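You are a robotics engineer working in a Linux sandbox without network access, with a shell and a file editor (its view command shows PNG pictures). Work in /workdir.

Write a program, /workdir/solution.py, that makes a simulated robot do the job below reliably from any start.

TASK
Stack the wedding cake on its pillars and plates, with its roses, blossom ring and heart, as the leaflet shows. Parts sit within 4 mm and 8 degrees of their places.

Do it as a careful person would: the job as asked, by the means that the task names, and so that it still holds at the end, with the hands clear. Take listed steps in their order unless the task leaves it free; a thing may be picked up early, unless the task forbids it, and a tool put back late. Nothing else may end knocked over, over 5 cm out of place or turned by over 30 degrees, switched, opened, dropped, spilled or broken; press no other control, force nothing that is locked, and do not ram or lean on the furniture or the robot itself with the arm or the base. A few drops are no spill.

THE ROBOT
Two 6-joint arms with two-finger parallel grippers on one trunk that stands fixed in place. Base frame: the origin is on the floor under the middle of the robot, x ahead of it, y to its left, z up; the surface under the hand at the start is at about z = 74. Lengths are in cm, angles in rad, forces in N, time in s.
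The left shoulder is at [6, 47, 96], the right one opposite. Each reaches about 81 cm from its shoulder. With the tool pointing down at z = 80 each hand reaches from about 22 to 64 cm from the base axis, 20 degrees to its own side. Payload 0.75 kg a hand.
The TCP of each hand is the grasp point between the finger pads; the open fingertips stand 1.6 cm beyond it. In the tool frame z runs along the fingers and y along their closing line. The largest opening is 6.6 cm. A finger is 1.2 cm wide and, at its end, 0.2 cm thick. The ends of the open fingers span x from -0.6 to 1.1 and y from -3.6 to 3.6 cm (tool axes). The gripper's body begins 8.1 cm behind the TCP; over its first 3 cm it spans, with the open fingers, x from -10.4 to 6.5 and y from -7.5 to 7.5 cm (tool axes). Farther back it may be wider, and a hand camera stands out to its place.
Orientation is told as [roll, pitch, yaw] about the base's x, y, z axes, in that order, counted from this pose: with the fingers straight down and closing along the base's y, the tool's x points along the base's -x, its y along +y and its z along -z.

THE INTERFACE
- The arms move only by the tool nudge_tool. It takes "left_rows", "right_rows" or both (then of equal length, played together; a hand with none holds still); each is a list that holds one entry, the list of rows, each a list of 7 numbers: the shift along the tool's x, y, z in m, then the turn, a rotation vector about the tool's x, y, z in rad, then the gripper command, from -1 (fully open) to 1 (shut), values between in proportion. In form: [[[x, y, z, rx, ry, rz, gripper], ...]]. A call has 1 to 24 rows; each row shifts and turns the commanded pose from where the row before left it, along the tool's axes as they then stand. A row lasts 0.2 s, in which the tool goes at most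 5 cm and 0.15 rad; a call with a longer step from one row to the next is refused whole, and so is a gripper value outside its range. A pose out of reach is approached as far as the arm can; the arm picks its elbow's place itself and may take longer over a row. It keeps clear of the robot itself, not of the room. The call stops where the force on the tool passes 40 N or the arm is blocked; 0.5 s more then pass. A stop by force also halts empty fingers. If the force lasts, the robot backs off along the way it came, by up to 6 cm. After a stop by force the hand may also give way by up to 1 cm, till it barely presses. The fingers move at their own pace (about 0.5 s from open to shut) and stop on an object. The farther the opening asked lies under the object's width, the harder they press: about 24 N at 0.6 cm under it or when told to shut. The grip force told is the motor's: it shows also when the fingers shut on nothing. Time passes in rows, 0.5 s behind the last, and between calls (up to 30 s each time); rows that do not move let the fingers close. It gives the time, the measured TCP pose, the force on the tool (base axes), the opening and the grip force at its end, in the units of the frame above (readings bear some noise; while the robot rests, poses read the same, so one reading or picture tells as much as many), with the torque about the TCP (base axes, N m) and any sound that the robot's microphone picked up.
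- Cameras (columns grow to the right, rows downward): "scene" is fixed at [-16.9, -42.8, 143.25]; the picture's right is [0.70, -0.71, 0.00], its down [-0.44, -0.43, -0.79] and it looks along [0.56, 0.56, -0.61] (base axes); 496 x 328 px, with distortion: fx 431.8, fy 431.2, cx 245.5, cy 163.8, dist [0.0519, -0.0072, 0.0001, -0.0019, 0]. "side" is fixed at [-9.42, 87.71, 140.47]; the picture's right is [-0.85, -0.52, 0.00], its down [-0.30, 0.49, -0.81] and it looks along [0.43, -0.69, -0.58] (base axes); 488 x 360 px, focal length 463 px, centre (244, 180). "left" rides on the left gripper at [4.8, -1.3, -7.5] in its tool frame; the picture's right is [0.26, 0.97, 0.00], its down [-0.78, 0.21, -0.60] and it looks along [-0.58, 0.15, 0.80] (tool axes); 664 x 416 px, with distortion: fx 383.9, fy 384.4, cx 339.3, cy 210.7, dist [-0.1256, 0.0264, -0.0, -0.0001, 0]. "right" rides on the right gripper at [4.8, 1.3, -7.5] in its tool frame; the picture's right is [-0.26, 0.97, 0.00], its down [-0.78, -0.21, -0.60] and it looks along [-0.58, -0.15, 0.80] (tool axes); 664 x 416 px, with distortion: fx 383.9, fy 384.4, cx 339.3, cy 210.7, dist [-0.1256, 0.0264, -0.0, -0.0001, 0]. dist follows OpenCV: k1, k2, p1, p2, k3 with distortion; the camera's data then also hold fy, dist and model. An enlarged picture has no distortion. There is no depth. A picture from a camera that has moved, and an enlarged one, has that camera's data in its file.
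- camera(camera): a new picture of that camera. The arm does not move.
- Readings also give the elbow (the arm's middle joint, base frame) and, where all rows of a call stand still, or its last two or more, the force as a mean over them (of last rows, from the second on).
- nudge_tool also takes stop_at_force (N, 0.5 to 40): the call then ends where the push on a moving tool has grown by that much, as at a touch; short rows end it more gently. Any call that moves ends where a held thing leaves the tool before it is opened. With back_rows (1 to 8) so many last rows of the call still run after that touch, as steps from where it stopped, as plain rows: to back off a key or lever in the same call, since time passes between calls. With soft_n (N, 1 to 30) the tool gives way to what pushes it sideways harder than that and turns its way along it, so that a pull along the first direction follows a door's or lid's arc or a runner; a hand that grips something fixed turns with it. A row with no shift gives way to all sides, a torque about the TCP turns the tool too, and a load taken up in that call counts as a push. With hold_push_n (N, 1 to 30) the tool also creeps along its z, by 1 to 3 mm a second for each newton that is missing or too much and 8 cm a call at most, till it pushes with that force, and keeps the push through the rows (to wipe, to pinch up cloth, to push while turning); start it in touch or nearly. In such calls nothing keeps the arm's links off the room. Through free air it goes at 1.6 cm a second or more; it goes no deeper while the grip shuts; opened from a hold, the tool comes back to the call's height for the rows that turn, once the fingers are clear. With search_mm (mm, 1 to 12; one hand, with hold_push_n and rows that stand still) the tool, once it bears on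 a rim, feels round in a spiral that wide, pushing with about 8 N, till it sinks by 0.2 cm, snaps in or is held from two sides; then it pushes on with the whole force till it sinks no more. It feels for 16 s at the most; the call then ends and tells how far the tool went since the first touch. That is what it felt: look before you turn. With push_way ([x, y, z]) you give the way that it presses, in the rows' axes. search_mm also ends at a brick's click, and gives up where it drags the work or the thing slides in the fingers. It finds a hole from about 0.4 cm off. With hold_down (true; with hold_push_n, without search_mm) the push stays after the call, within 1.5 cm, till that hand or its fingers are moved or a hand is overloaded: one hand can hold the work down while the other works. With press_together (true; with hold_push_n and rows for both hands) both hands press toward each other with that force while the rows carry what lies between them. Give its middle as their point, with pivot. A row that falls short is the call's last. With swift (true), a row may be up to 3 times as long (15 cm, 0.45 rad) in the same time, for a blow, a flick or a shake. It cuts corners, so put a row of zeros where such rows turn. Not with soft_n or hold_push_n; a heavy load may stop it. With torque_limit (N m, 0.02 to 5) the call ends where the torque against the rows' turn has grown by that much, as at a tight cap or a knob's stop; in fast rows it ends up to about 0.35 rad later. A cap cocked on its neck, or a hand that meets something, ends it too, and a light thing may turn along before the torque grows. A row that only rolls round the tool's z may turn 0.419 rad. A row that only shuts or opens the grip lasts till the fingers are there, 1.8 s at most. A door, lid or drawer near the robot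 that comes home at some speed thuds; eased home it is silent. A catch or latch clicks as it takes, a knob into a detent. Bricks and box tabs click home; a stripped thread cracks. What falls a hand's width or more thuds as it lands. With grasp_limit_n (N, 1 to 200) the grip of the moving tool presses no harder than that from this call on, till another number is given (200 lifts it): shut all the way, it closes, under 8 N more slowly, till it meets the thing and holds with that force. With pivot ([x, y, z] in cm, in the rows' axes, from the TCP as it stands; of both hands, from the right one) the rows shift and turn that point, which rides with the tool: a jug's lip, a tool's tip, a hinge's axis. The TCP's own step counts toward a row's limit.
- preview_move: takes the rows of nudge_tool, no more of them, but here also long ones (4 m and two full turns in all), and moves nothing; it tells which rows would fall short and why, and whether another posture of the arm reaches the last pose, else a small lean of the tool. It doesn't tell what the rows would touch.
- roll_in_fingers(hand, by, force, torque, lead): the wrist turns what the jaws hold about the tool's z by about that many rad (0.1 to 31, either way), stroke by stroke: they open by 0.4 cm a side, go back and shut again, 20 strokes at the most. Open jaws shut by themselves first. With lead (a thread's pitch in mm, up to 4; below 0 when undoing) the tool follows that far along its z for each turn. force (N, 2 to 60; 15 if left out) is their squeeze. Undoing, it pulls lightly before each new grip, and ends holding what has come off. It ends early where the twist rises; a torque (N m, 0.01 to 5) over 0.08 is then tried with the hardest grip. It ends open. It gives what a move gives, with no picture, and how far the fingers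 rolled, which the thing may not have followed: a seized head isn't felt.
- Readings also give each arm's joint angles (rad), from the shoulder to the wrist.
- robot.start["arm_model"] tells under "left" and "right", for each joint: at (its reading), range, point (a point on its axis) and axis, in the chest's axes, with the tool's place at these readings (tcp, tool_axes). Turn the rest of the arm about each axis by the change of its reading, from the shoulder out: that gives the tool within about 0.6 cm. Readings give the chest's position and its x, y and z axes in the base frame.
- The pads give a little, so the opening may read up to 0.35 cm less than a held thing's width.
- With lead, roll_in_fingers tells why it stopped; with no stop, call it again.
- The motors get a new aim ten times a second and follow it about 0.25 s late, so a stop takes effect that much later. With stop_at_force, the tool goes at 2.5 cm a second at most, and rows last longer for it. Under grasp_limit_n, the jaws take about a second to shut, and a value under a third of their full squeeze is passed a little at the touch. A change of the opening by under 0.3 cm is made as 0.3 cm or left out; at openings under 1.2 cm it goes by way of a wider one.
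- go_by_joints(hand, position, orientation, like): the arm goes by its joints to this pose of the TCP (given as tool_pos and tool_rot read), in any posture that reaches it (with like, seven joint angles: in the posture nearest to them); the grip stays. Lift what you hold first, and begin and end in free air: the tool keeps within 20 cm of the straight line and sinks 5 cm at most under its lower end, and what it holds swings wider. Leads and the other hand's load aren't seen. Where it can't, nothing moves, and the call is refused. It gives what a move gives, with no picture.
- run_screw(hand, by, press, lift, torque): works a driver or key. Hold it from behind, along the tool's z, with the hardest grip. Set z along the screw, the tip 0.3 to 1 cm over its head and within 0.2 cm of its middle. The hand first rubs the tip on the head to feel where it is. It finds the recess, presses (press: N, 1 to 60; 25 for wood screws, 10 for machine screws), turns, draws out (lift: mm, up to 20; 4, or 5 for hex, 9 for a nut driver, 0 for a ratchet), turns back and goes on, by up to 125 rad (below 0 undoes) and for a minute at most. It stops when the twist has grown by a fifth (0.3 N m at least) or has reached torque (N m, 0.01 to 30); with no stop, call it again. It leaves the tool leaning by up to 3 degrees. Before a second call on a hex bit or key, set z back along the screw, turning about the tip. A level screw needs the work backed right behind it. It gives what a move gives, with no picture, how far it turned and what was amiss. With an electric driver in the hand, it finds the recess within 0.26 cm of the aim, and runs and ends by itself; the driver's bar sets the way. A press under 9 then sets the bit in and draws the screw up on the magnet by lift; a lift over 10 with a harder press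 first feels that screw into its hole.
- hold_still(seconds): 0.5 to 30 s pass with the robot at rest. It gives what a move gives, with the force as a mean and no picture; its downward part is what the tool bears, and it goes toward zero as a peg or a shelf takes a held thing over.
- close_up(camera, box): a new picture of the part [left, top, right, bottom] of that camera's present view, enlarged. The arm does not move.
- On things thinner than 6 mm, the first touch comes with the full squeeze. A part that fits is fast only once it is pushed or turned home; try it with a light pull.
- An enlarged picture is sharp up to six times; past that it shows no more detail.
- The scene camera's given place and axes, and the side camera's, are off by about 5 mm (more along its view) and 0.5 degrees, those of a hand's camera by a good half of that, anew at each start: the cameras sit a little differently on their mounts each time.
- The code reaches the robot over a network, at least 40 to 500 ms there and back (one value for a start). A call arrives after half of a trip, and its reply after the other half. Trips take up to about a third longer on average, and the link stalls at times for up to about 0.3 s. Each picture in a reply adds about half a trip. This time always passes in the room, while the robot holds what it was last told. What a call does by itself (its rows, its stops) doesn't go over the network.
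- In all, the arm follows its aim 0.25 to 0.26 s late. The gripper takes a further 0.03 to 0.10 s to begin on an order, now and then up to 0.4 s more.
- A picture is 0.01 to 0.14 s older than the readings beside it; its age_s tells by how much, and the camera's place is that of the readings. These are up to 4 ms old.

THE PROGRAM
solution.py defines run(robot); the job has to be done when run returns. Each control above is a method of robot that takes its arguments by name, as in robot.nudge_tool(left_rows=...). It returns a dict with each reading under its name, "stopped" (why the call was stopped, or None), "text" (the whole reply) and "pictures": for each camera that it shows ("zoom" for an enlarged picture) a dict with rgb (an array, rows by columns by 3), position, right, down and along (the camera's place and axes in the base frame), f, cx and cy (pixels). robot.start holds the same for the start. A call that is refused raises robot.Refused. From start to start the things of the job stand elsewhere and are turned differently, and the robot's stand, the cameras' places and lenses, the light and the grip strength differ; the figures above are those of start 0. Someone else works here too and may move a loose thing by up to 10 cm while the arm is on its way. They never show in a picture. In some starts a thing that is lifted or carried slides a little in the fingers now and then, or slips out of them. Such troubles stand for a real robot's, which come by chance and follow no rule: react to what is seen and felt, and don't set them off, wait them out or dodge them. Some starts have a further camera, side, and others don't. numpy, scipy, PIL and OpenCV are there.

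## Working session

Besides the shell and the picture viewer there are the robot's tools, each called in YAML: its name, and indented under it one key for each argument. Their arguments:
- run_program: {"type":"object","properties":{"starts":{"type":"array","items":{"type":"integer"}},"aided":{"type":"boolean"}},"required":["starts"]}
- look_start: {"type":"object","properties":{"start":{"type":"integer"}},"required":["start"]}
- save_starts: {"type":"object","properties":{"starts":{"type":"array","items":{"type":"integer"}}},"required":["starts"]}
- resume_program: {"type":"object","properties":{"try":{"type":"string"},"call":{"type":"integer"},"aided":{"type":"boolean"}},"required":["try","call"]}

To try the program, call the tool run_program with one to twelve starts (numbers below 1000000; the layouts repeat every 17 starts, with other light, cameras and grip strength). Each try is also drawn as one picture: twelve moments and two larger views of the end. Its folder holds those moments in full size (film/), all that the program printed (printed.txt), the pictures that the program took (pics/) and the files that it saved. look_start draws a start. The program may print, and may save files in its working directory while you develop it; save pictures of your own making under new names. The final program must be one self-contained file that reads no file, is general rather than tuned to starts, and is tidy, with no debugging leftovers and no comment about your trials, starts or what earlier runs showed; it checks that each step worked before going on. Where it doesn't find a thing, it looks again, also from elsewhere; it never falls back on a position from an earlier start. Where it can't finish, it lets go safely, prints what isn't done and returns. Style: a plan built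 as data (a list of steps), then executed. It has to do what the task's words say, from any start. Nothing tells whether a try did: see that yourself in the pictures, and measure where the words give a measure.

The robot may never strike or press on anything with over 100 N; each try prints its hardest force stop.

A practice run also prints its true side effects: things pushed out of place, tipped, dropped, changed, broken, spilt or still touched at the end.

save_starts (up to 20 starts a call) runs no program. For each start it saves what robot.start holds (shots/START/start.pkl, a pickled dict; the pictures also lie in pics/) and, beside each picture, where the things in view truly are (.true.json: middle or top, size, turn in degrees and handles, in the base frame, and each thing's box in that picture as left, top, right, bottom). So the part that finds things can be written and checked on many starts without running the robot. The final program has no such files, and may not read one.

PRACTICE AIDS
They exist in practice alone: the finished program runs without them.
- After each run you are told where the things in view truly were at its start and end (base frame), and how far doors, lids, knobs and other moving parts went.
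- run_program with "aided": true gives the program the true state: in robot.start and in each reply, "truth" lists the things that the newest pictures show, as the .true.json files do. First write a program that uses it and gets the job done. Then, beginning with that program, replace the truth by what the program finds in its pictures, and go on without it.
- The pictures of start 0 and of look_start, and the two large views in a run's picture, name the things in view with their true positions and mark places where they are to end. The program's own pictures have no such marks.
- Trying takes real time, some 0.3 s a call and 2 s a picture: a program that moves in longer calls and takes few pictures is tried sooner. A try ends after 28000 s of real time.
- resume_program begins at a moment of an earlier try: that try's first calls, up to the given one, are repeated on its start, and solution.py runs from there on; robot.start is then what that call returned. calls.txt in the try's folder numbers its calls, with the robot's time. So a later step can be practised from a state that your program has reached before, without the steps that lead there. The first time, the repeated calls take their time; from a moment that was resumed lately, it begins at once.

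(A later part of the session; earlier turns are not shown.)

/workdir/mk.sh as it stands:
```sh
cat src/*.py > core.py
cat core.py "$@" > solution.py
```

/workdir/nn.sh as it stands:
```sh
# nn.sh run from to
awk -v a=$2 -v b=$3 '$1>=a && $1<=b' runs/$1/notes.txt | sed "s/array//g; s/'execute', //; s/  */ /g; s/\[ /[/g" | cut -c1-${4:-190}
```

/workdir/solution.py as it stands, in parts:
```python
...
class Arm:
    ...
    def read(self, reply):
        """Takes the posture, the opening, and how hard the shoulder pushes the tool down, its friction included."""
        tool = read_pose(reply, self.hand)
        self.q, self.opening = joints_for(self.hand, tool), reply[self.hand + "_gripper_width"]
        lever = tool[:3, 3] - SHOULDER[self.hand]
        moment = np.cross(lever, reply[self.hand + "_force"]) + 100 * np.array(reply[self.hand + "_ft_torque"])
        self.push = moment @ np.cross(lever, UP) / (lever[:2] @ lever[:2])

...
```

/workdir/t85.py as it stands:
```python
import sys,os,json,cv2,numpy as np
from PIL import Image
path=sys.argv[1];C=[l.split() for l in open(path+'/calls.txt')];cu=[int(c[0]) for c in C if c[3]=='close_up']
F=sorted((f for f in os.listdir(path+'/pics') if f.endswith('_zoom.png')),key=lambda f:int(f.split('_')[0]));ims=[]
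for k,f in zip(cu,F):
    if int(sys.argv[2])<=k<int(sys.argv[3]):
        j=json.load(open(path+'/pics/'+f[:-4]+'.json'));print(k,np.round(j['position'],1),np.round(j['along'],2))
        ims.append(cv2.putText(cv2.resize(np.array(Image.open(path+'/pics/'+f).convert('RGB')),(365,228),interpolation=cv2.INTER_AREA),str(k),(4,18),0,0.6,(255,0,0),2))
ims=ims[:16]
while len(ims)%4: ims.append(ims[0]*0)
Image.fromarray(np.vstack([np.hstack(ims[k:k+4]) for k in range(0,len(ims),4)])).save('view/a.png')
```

```bash
cd /workdir && cat src/i_grasp.py; cat dev_drop.py; cat dev_job.py
```

```text
# ---------------------------------------------------------------- the plan, and the choice of arm and grasp

AROUND = 24
SYMMETRY = {"large": 4, "small": 4, "middle": 4, "top": 4, "heart": 2}


@dataclass(eq=False)
class Step:
    """Parts of one kind go to these spots of their support, at this height, and sink in by this depth."""
    name: str
    kind: str
    support: str
    spots: np.ndarray
    height: float
    depth: float
    any_turn: bool = False

    @property
    def order(self):
        """In how many turns about its axis a part may sit."""
        return AROUND if self.any_turn else SYMMETRY.get(self.kind, AROUND)


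MIDDLE = np.zeros((1, 2))
PLAN = [
    Step("the pink roses", "pink", "bottom", CUPS, CUP_RIM - STEM, STEM),
    Step("the lower red rose", "red", "bottom", MIDDLE, HEIGHT["bottom"] - STEM, STEM),
    Step("the long pillars", "long", "bottom", PEGS["bottom"], ICING["bottom"], 0.94),
    Step("the large plate", "large", "bottom", MIDDLE, ICING["bottom"] + HEIGHT["long"] - PLATE_FEET, PLATE_FEET),
    Step("the middle tier", "middle", "large", MIDDLE, PLATE_FACE, HEIGHT["large"] - PLATE_FACE),
    Step("the upper red rose", "red", "middle", MIDDLE, HEIGHT["middle"] - STEM, STEM),
    Step("the short pillars", "short", "middle", PEGS["middle"], ICING["middle"], 0.94),
    Step("the small plate", "small", "middle", MIDDLE, ICING["middle"] + HEIGHT["short"] - PLATE_FEET, PLATE_FEET),
    Step("the top tier", "top", "small", MIDDLE, PLATE_FACE, HEIGHT["small"] - PLATE_FACE),
    Step("the blossom ring", "ring", "top", MIDDLE, ICING["top"], HEIGHT["top"] - ICING["top"]),
    Step("the heart", "heart", "top", MIDDLE, HEIGHT["top"] - STEM, STEM),
]

HOLDS = {  # the pads' height on the part, its width there, the first and every how many directions serve, a cost
    "pink": [(2.3, 2.65, 0, 1, 0)], "red": [(2.6, 3.1, 0, 1, 0)],
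    "long": [(5.0, 1.8, 0, 1, 0), (3.8, 1.8, 0, 1, 0.3)], "short": [(3.4, 1.8, 0, 1, 0), (2.6, 1.8, 0, 1, 0.3)],
    "large": [(2.2, 1.42, 0, 6, 0)], "small": [(2.2, 1.42, 0, 6, 0)],
    "middle": [(HEIGHT["middle"] - 0.85, 1.58, 0, 1, 0)], "top": [(HEIGHT["top"] - 0.85, 1.58, 0, 1, 0)],
    "ring": [(0.72, 3.76, 0, 1, 0)], "heart": [(3.3, 0.58, 0, 12, 0), (4.0, 3.95, 6, 12, 0.6), (1.35, 1.34, 0, 1, 2)]}
TILTS = np.radians([0, 15, 30, 42, 54, 66, 78, 90, 120, 135, 155, 180])
LEANS = {  # at which a part may be let go, and at which it then rests
    **dict.fromkeys(("pink", "red"), {56: 56, 78: 90, 88: 90, 97: 90, 180: 180}),
    **dict.fromkeys(("long", "short"), {0: 0, 90: 90}), "heart": {95: 95}}
STAND_OFF, HOVER = 4.0, 1.5


@dataclass
class Handling:
    """Which arm takes a part, at which tool pose in the part's frame, and to which spot."""
    arm: Arm
    part: Thing
    grasp: np.ndarray
    width: float
    gap: float
    spot: int
    aim: np.ndarray  # the tool pose that is being worked toward


def turns_over(holds):
    """Whether by these tool poses, in a part's frame, a part that stands on its head can be laid on its side."""
    return (holds[..., 2, 2] > 0.3) & (holds[..., 2, 2] < 0.8)


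def grasps(kind):
    """Tool poses in a part's frame, their costs and whether the part's sides suit, by hold, tilt, roll and direction."""
    hold, tilt, roll, direction = np.meshgrid(range(len(HOLDS[kind])), TILTS, (0, np.pi), range(AROUND), indexing="ij")
    height, _, first, every, cost = np.moveaxis(np.array(HOLDS[kind])[hold], -1, 0)
    turn = tool_turn(direction * 2 * np.pi / AROUND, tilt, roll)
    cost = np.where((tilt > 0) | (roll == 0), cost + 0.7 * (tilt - 0.55) ** 2 + 0.2 * roll, np.inf)
    cost += 9 * ((tilt > 2) & ~turns_over(turn))
    return frame(height[..., None] * UP - turn @ PAD, turn), cost, direction % every == first


def working_costs(arm, room, tools, opening, rise, costs, care=1.0):
    """Adds what it costs an arm to come to these tool poses along its fingers and to rise from them."""
    stages = [tools, tools @ frame([0, 0, -STAND_OFF]), shifted(tools, rise * UP), tools @ frame([0, 0, -1.5])]
    costs = costs + np.mean([awkwardness(arm.calibration.joints(stage), care) for stage in stages], 0)
    for tool in arm.shunned:
        costs += np.exp(-(((tools - tool) * [1.3, 1.3, 1.3, 0.25]) ** 2).sum((-1, -2)))
    for stage in stages:
        free = np.isfinite(costs)
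        if free.any():
            spare = room.clearance(arm.hand, stage[free], opening)
            costs[free] += np.where(spare > 0.04, 1.5 * ramp(spare, 0.7, 0) ** 2, np.inf)
    return costs


def hold_costs(arm, room, kind, pose, gap, rise, any_turn=False, care=1.0):
    """What each grasp costs at a part's pose, with the jaws this much wider than the part."""
    tools, costs, suits = grasps(kind)
    costs = np.where(suits | any_turn, costs, np.inf)
    return np.array([working_costs(arm, room, pose @ tools[k], hold[1] + gap, rise, costs[k] / 2, care)
                     for k, hold in enumerate(HOLDS[kind])])


def seat_costs(arm, room, step, seat):
    """What each grasp costs at a seat, with the part turned in the best of the ways in which it may sit."""
    costs = hold_costs(arm, room, step.kind, seat, 0.9, step.depth + HOVER, step.any_turn)
    if step.kind == "heart":  # by its collar it can be moved, but not set in
        costs[-1] = np.inf
    costs = costs.reshape(*costs.shape[:-1], step.order, -1).min(-2)
    if step.kind == "top":  # its square hole is not seen before it is lifted
        feasible = np.isfinite(costs).mean(-1, keepdims=True)
        costs[:] = np.where(feasible > 0.4, costs.clip(None, 12 - 8 * feasible).max(-1, keepdims=True), np.inf)
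    return np.tile(costs, step.order)


def grazing(kind, pose, care=1.0):
    """The pose by which a part's grasps are tried; the fingertips may touch down beside a low hold, or at need."""
    low = 0.6 * (lean_of(pose) > 1.2) if kind == "heart" else 0.3 * (lean_of(pose) > 2.5)
    return shifted(pose, (low + 0.6 * (1 - care)) * UP)


def same_poses(part):
    """The poses in which a part's model fills the same room, with a round part's y level."""
    if part.kind in SYMMETRY:
        poses = [part.pose]
    else:
        poses = [pointing(part.place, part.pose[:3, 2])]
    if part.kind in ("long", "short"):
        poses.append(pointing(carry(part.pose, HEIGHT[part.kind] * UP), -part.pose[:3, 2]))
    elif part.kind == "heart":
        poses.append(part.pose @ standing((0, 0, 0), np.pi))
    return [pose for pose in poses if pose[2, 2] > -0.6] or poses


def choose_handling(bench, step, parts, seats, care):
    """Pairs parts with seats (given by spot) so that all is easiest, and gives the pair to do first, or None.

    Without seats it gives the easiest way to pick up one of the parts.
    """
    options = {}
    for arm in bench.arms.values():
        room, clear = bench.room(arm, alone=True), bench.room(arm, without=parts, alone=True)
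        places = {spot: seat_costs(arm, clear, step, seat) for spot, seat in seats.items()} or {None: 0.0}
        spare_reach = 0.03 * np.linalg.norm(bench.cake.place - SHOULDER[arm.hand]) * (len(parts) > len(seats) > 0)
        for index, part in enumerate(parts):
            for pose, gap in itertools.product(same_poses(part), (1.6, 0.9)):
                picks = hold_costs(arm, room, step.kind, grazing(step.kind, pose, care), gap, 3.0, care=care)
                picks += 1.6 - gap - spare_reach
                for spot, place in places.items():
                    total = picks + place
                    best = np.unravel_index(total.argmin(), total.shape)
                    if total[best] < options.get((index, spot), [np.inf])[0]:
                        grasp, width = grasps(step.kind)[0][best], HOLDS[step.kind][best[0]][1]
                        handling = Handling(arm, part, grasp, width, gap, spot, pose @ grasp)
                        options[index, spot] = total[best], 2 * picks[best] - total[best], handling, pose
    spots = list(seats) or [None]
    table = [[options.get((index, spot), [50])[0] for spot in spots] for index in range(len(parts))]
    pairs = [(index, spots[column]) for index, column in zip(*linear_sum_assignment(table))]
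    feasible = [options[pair] for pair in pairs if pair in options]
    if not feasible:
        return None
    *_, handling, pose = min(feasible, key=lambda option: option[1])
    handling.part.pose = pose
    return handling


def onward_test(bench, step, seats):
    """A function that tells for resting poses of a part whether a hand could take it to a seat, or turn it over."""
    def test(poses):
        onward = np.zeros(len(poses), bool)
        for arm, room, holds, width in ways:
            tools = np.array([grazing(step.kind, pose) for pose in poses])[:, None] @ holds
            tried = (tools[..., 2, 2] < -0.5) & (abs(tools[..., 2, 1]) < 0.3) & ~onward[:, None]
            tried &= turns_over(holds) == (poses[:, 2, 2:3] < -0.5)
            if tried.any():
                costs = working_costs(arm, room, tools[tried], width + 1.6, 3.0, np.zeros(tried.sum()))
                onward[tried.nonzero()[0][costs < 2.0]] = True
        return onward

    ways = []
    for arm in bench.arms.values():
        room, (tools, _, suits) = bench.room(arm, alone=True), grasps(step.kind)
        usable = suits & (np.isfinite([seat_costs(arm, room, step, seat) for seat in seats]).any(0) | turns_over(tools))
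        ways += [(arm, room, tools[k][usable[k]], hold[1]) for k, hold in enumerate(HOLDS[step.kind])]
    return test


def tips_clear(arm, tools):
    """These tool poses, raised by as much as the fingertips stand out below the held part."""
    half = arm.opening / 2 + 0.7
    bodies = carry(arm.held.pose, arm.held.shape.skin), ring_at(oblong(-0.2, 0.8, -half, half), 1.6)
    underside, tips = ((tools[..., 2, :3] @ points.T).min(-1) for points in bodies)
    return shifted(tools, (underside - tips).clip(0)[..., None] * UP)


def parking(bench, arm, onward):
    """A tool pose that lays the held part on a free spot, if it can be, on one from which it can go on; or None."""
    def laid(leans, spins):
        rests = np.array([turn for spin in spins for turn in turns(leans, 12, spin=spin)])
        feet = np.c_[(rests @ part.shape.centre)[:, :2], (part.shape.corners @ rests[:, 2].T).min(0)]
        return frame(thinned(spots, 80)[:, None] - feet, rests).reshape(-1, 4, 4)

    def test(some):
        extra = working_costs(arm, room, tools[some], arm.opening + 1.0, 4.0, np.zeros(len(some)))
        free = np.isfinite(extra)
        if free.any():
            extra[free] += 3 * ~onward(settled[some][free])
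        return extra

    part, room, floor = arm.held, bench.room(arm, alone=True), floor_under(bench.things)
    spots = bench.centre[:2] + np.mgrid[-22:14:2.0, -46:47:2.0].reshape(2, -1).T
    radius = np.linalg.norm(part.shape.corners[:, :2], axis=1).max() if part.kind in LARGE else part.shape.radius
    around = spots[:, None] + np.vstack([circle(share * (radius + 1), 12, share) for share in (0.2, 0.65, 1)])
    heights = floor(around[:, :24].reshape(-1, 2)).reshape(len(spots), -1)
    free = (np.ptp(heights, axis=1) < 0.1) & (heights[:, 0] < TRAY_TOP + 0.1)
    free &= spots[:, 0] > bench.edge + (radius if part.kind in LARGE else radius + 2.5)
    free &= room.gaps(np.dstack([around, np.tile(heights[:, :1] + 0.8, 36)])).min(1) > 0.55
    spots, order = np.c_[spots, heights[:, 0] + 0.2][free], 4 if part.kind in LARGE else 12
    leans, spins = LEANS.get(part.kind, {0: 0}), np.pi / 2 + np.arange(order) * 2 * np.pi / order
    poses = laid(leans, spins)
    settled = laid(leans.values(), [np.pi / 2] * order if part.kind == "heart" else spins)  # the heart falls flat
    tools = tips_clear(arm, poses @ inverse(part.pose))
    costs = awkwardness(arm.calibration.joints(tools)) + 0.03 * abs(poses[:, 1, 3]) - poses[:, 2, 2] + tools[:, 2, 2]
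    costs += 3 * (tools @ part.pose - poses)[:, 2, 3] + 2 * abs(settled - poses)[:, 2, 2] + 4 * (settled[:, 2, 2] < -0.5)
    costs[(tools[:, 2, :3] @ SHAPES["hand"].corners.T).min(1) + tools[:, 2, 3] < TABLE + 0.5] = np.inf
    best = first_fit(costs + 0.6 * abs(poses[:, 2, 0]) * (part.kind == "heart"), test, most=4000)
    return None if best is None else tools[best]

# ---- injected tests: drops of large parts, turned tiers
DONE=set();RNG=[]
wrap(Job,'survey',after=lambda J,r,n:RNG.append(np.random.default_rng(int(J.cake.place[0]*1000))))
_follow=Arm.follow
def follow(s,path,learn=0.0):
    if s.held and s.held.kind in('large','small') and s.held.kind not in DONE and len(path)>9:
        DONE.add(s.held.kind);n=int(len(path)*RNG[0].uniform(0.3,0.75));_follow(s,path[:n])
        part,s.held=s.held,None;s.set_opening(s.opening+1.5);note('INJECT drop',part.kind,carry(s.tool(),PAD));print('INJECT drop',part.kind,carry(s.tool(),PAD));raise Lost(part,carry(s.tool(),PAD))
    return _follow(s,path,learn)
Arm.follow=follow
def _turn(J,h,step):
    if step.kind in('middle','top') and step.kind not in DONE:
        DONE.add(step.kind);arm,p=h.arm,h.part;pose=arm.tool()@p.pose;R=standing((0,0,0),np.radians(RNG[0].choice([-14,-8,8,14])))
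        note('INJECT turn',yaw_of(R)*57);arm.settle(pose@R@inverse(p.pose),p.place,-UP);p.pose=p.pose@inverse(R)
wrap(Job,'lower',before=_turn)
wrap(Arm,'sink',after=lambda s,r,n,d,c,m:note('     sink',n,r,'push %.1f of %.1f'%(s.push,m)))


# ---- dev
import pickle,time,resource,traceback,copy,gzip
LOG=[];FITS=[];np.set_printoptions(precision=2,suppress=True,linewidth=200);NOTE=open('notes.txt','w')
def note(*a): print(len(LOG),*a,file=NOTE,flush=True)
def slim(r):
    r={a:b for a,b in r.items() if a!='text'}
    if r.get('pictures'): r['pictures']={c:{a:(b if a!='rgb' else b.shape) for a,b in p.items()} for c,p in r['pictures'].items()}
    return r
class Rec:
    def __init__(s,robot): s._r=robot;s.start=robot.start;s.Refused=robot.Refused;LOG.append(('start',{},slim(robot.start)))
    def __getattr__(s,n):
        def f(**k):
            r=getattr(s._r,n)(**k);LOG.append((n,k,slim(r)))
            if r.get('stopped') or r.get('heard'): note('STOP',r.get('stopped'),r.get('heard'))
            return r
        return f
import sys,types
_m=sys.modules['core']=types.ModuleType('core')
for _c in(Thing,View,Slack,Posture,Calibration): _c.__module__='core';setattr(_m,_c.__name__,_c)
Thing.__getstate__=lambda s:{k:(v if k!='seat' or v is None else (v[0].name,v[1])) for k,v in s.__dict__.items() if k!='shape'}
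View.__getstate__=lambda s:{k:v for k,v in s.__dict__.items() if k!='image'}
_vi=View.__init__
def vi(s,*a): _vi(s,*a);s.call=len(LOG)-1
View.__init__=vi
_fit=fit;WORK=[0]
def fit(views,things,scene=(),loose=(),**k):
    if WORK[0] and not k.get('steady'): FITS.append((len(LOG),pickle.dumps((views,things,scene,loose,k))))
    _fit(views,things,scene,loose,**k)
    if WORK[0] and not k.get('steady'): note('   fit#%d'%(len(FITS)-1),len(views),' '.join('%s %.2f/%d'%(t.kind[:3],t.score,t.seen) for t in things if t.seen>3 and(t is things[-1] or t.kind not in('long','short'))),'moved',things[-1].error()*[10,10,10,57,57,57],'slack',views[-1].postures[views[-1].hand].slack.twist*[10,10,10,57,57,57])
def wrap(cls,name,before=None,after=None):
    g=getattr(cls,name)
    def f(s,*a,**k):
        if before: before(s,*a,**k)
        n=len(LOG);r=g(s,*a,**k)
        if after: after(s,r,len(LOG)-n,*a,**k)
        return r
    setattr(cls,name,f)
MM=[10,10,10,57,57,57]
wrap(Arm,'glide',after=lambda s,r,n,tool,**k:note('     glide',twist_between(s.tool(),tool)*MM))
wrap(Arm,'settle',after=lambda s,r,n,tool,p,*a,**k:note('     settle',n,(carry(s.tool(),p)-carry(tool,p))*10))
wrap(Arm,'set_opening',after=lambda s,r,n,o,*a:o==0 and note('  shut',round(s.opening,2)))
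wrap(Job,'pick',before=lambda s,h:note('PICK',h.part.kind,h.arm.hand,h.part.place,'lean %.0f'%np.degrees(lean_of(h.part.pose)),'tilt %.0f'%np.degrees(np.arccos(min(1,-h.grasp[2,2]))),'up'*bool(h.grasp[2,0]>0.01),'spot',h.spot,'gap',h.gap))
wrap(Job,'observe',after=lambda s,r,n,h,st,*a:note('   observe %.2f'%h.part.score,twist_between(r[1],h.arm.tool()@h.part.pose)*MM))
def _rg(s,v,p): s._p=p.pose
wrap(Job,'regain',before=_rg,after=lambda s,r,n,v,p:note('  regain %.2f'%p.score,'slid',(carry(p.pose@inverse(s._p),PAD)-PAD)*10,twist_between(s._p,p.pose)[3:]*57))
wrap(Job,'line_up',after=lambda s,r,n,*a:r or note('  NOT LINED UP'))
wrap(Job,'lower',after=lambda s,r,n,*a:r or note('  JAM'))
def _rc(s,st,l):
    note('TROUBLE',l,*((l.place,'held' if l.part.holder else '') if isinstance(l,Lost) else ()),[f.name for f in traceback.extract_tb(l.__traceback__) if f.name!='f']);print('TROUBLE',len(LOG),str(l)[:60]);dump(s);isinstance(l,Trouble) or note(''.join(traceback.format_exception(l)))
wrap(Job,'recover',before=_rc,after=lambda s,r,n,st,l:note('FOUND',[(t.kind,t.place,round(lean_of(t.pose)*57)) for t in s.things[-2:]],'missing',s.missing()))
wrap(Job,'forget_all',before=lambda s:len(LOG)>1 and (note('RESURVEY',sys.exc_info()[1]),print('RESURVEY',sys.exc_info()[1])))
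wrap(Job,'find_stack',before=lambda s,a:note('STACK MOVED?',s.cake.place),after=lambda s,r,n,a:note('STACK AT',s.cake.place,yaw_of(s.cake.pose)*57))
wrap(Job,'look_everywhere',before=lambda s:note('EVERYWHERE'))
wrap(Job,'back_out',after=lambda s,r,n,a:n and note('BACKED OUT',a.hand))
wrap(Job,'set_down',before=lambda s,a:note('SET DOWN'))
def _sv(J,r,n):
    WORK[0]=1;note('SURVEY missing',J.missing(),J.cake.place,yaw_of(J.cake.pose)*57,'edge',J.edge);pickle.dump((J.things,{h:(a.calibration,a.balance) for h,a in J.arms.items()}),open('survey.pkl','wb'))
wrap(Job,'survey',after=_sv)
JOB=[];wrap(Job,'__init__',after=lambda s,*a:JOB.append(s))
wrap(Job,'sits',after=lambda s,r,n,st,sp,p:note('  CHECK',r,'%.2f'%p.score,twist_between(s.seat(st,sp,p.pose),p.pose)*MM))
wrap(Job,'look_afar',before=lambda s:s.missing() and note('AFAR'))
wrap(Job,'look_on_cake',before=lambda s,st:note('ON CAKE'))
def dump(J):
    pickle.dump((LOG,FITS),gzip.open('log.pkl.gz','wb',1))
_run=run
def run(robot):
    t=time.time()
    try: _run(Rec(robot))
    except Exception as e: print(traceback.format_exc()[-500:]);note('EXC',traceback.format_exc())
    finally:
        J=JOB[-1];dump(J);print('stacked',len(J.stacked())-1,round(time.time()-t),'s cpu',round(time.process_time()),'MB',resource.getrusage(0).ru_maxrss//1000,'pics',[n for n,_,_ in LOG].count('close_up'))
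```

```bash
cd /workdir && sh nn.sh 033_start1075 560 900 | grep -v "glide\|settle\|fit#" | head -60; python t85.py runs/033_start1075 700 760 | head -20
```

```text
564 regain 0.80 slid [-0.86 0.19 0.26] [-2.08 -0.94 -2.35]
571 observe 0.79 [0.09 0. 15.2 -0.21 -0.12 0. ]
574 sink 3 False push 2.0 of 8.0
576 observe 0.70 [0.17 0.3 3.4 -0. -0.4 -0. ]
577 sink 1 True push 9.7 of 8.0
579 observe 0.68 [0.04 -0.22 0.29 -0.4 -0.09 0. ]
583 CHECK True 0.73 [-0.16 -0.22 0.13 -0.18 -0.11 -0. ]
583 PICK short right [40.73 -9.34 74.81] lean 0 tilt 30 spot 3 gap 1.6
591 shut 1.81
604 regain 0.76 slid [0.04 -0.31 -0.32] [1.77 0.92 3.14]
609 observe 0.77 [0.2 -0.39 15.83 0.1 -0. -0. ]
612 sink 3 False push 3.0 of 8.0
614 observe 0.71 [1.28 -0.31 0.86 0.23 -0.3 0. ]
618 CHECK True 0.73 [0.82 -0.35 0.22 0.02 0.26 -0. ]
619 PICK short left [43.94 24.2 74.83] lean 0 tilt 30 spot 0 gap 1.6
628 shut 1.71
637 regain 0.76 slid [-0.77 0.03 0.29] [-2.16 0.6 -3.65]
641 observe 0.78 [0.39 0.5 16.16 0.29 0.19 0. ]
644 sink 3 False push 6.1 of 8.2
646 observe 0.71 [-0.61 1. 0.2 0.27 0.32 0. ]
650 CHECK True 0.73 [0.17 1.4 0. -0.01 -0.08 -0. ]
650 PICK short left [35.36 31.55 74.84] lean 0 tilt 30 spot 2 gap 1.6
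657 shut 1.83
667 regain 0.78 slid [1.11 -0.05 -2.37] [0.25 1.27 -0.58]
671 observe 0.78 [-0.12 0.64 15.24 0.15 0.04 -0. ]
674 sink 3 False push 5.3 of 8.5
676 observe 0.73 [-1.64 -2.02 0.82 -0.04 -0.16 0. ]
680 CHECK True 0.75 [-1.82 -2.18 0.23 0.3 -0.31 -0. ]
680 PICK small left [25.49 42.69 74.84] lean 0 tilt 15 spot 0 gap 1.6
689 shut 1.28
694 STOP None thud
694 INJECT drop small [29.34 20.14 100.27]
694 TROUBLE a part (small) is not where it should be [29.34 20.14 100.27] held ['advance', 'place', 'bring', 'travel', 'follow']
739 FOUND [('large', ([32.96, 9.69, 85.94]), 0), ('small', ([26.16, 25.32, 76.52]), 25)] missing []
739 PICK small left [26.16 25.32 76.52] lean 25 tilt 30 spot 0 gap 1.6
744 TROUBLE a part (small) is not where it should be [26.16 25.32 76.52] ['advance', 'pick']
789 FOUND [('large', ([32.96, 9.69, 85.94]), 0), ('small', ([26.14, 25.32, 76.57]), 26)] missing []
789 PICK small left [26.14 25.32 76.57] lean 26 tilt 30 up spot 0 gap 1.6
796 shut 0.0
798 TROUBLE a part (small) is not where it should be [26.14 25.32 76.57] ['advance', 'pick']
845 FOUND [('large', ([32.96, 9.69, 85.94]), 0), ('small', ([26.16, 25.32, 76.57]), 25)] missing []
845 PICK small left [26.16 25.32 76.57] lean 26 tilt 15 spot 0 gap 1.6
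853 shut 0.0
855 TROUBLE a part (small) is not where it should be [26.16 25.32 76.57] ['advance', 'pick']
700 [ 41.4  24.  100.7] [-0.3   0.2  -0.93]
703 [12.2 32.2 95.9] [ 0.66 -0.5  -0.55]
706 [51.3 29.1 95.4] [-0.51 -0.64 -0.58]
709 [11.7 19.6 96.6] [ 0.71 -0.07 -0.7 ]
712 [42.5 39.3 96.3] [-0.29 -0.66 -0.7 ]
714 [18.9 37.2 96. ] [ 0.39 -0.56 -0.73]
716 [22.  33.4 93.2] [ 0.44 -0.67 -0.59]
719 [18.  20.8 93.4] [ 0.51  0.63 -0.59]
721 [30.6 23.5 95.6] [-0.46  0.37 -0.81]
723 [17.1 25.  93.3] [ 0.77  0.22 -0.59]
726 [26.6 34.8 93.4] [-0.04 -0.81 -0.59]
729 [30.6 23.4 95.8] [-0.46  0.36 -0.81]
733 [28.3 29.9 96.4] [ 0.1  -0.32 -0.94]
736 [14.2 30.7 92.7] [ 0.75 -0.28 -0.59]
738 [43.3 26.8 98.2] [-0.29 -0.22 -0.93]
743 [30.8 26.8 90.7] [-0.64 -0.15 -0.75]
749 [34.3 27.5 98.9] [-0.23 -0.08 -0.97]
752 [27.3 39.9 96.1] [ 0.05 -0.57 -0.82]
755 [10.7 14.8 96.6] [ 0.53  0.23 -0.82]
758 [46.4 34.4 96.2] [-0.62 -0.36 -0.7 ]
```

View /workdir/view/a.png

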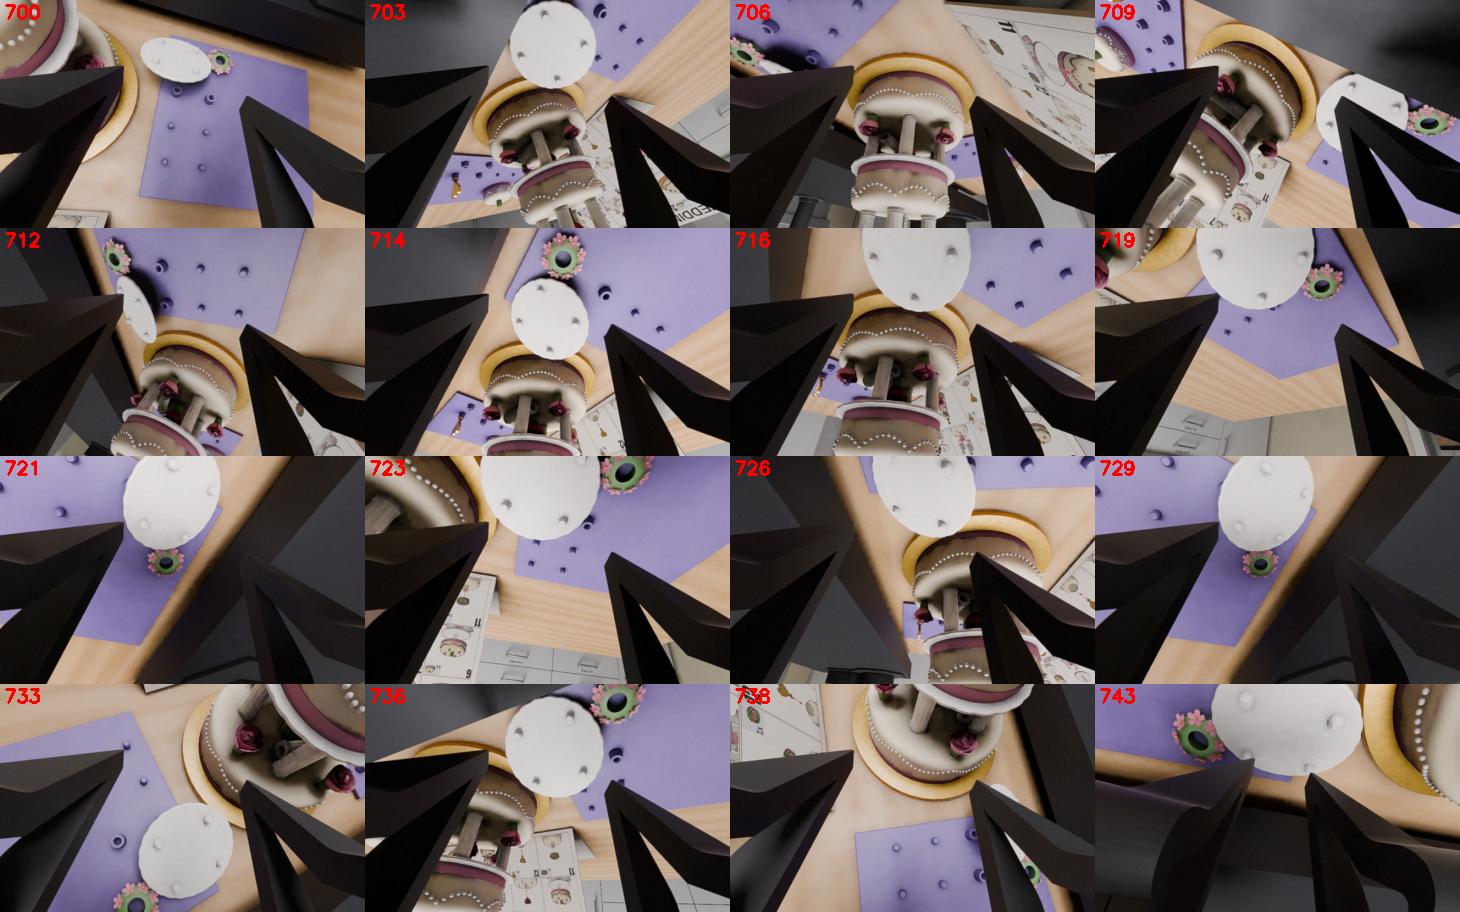

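```bash
cd /workdir && sh mk.sh && python -c "
import ast,re
s=open('solution.py').read();t=ast.parse(s)
names=[n.name for n in ast.walk(t) if isinstance(n,(ast.FunctionDef,ast.ClassDef))]+[x.id for n in t.body if isinstance(n,ast.Assign) for y in n.targets for x in ast.walk(y) if isinstance(x,ast.Name)]
print([n for n in names if len(re.findall(r'\b'+n+r'\b',s))<2], s.count('print('), s.count('open('), len(s.splitlines()), max(map(len,s.splitlines())))
"; cp solution.py runs/solution_034.py; rm -rf /tmp/src_034; cp -r src /tmp/src_034
```

```text
[] 1 0 2453 129
```

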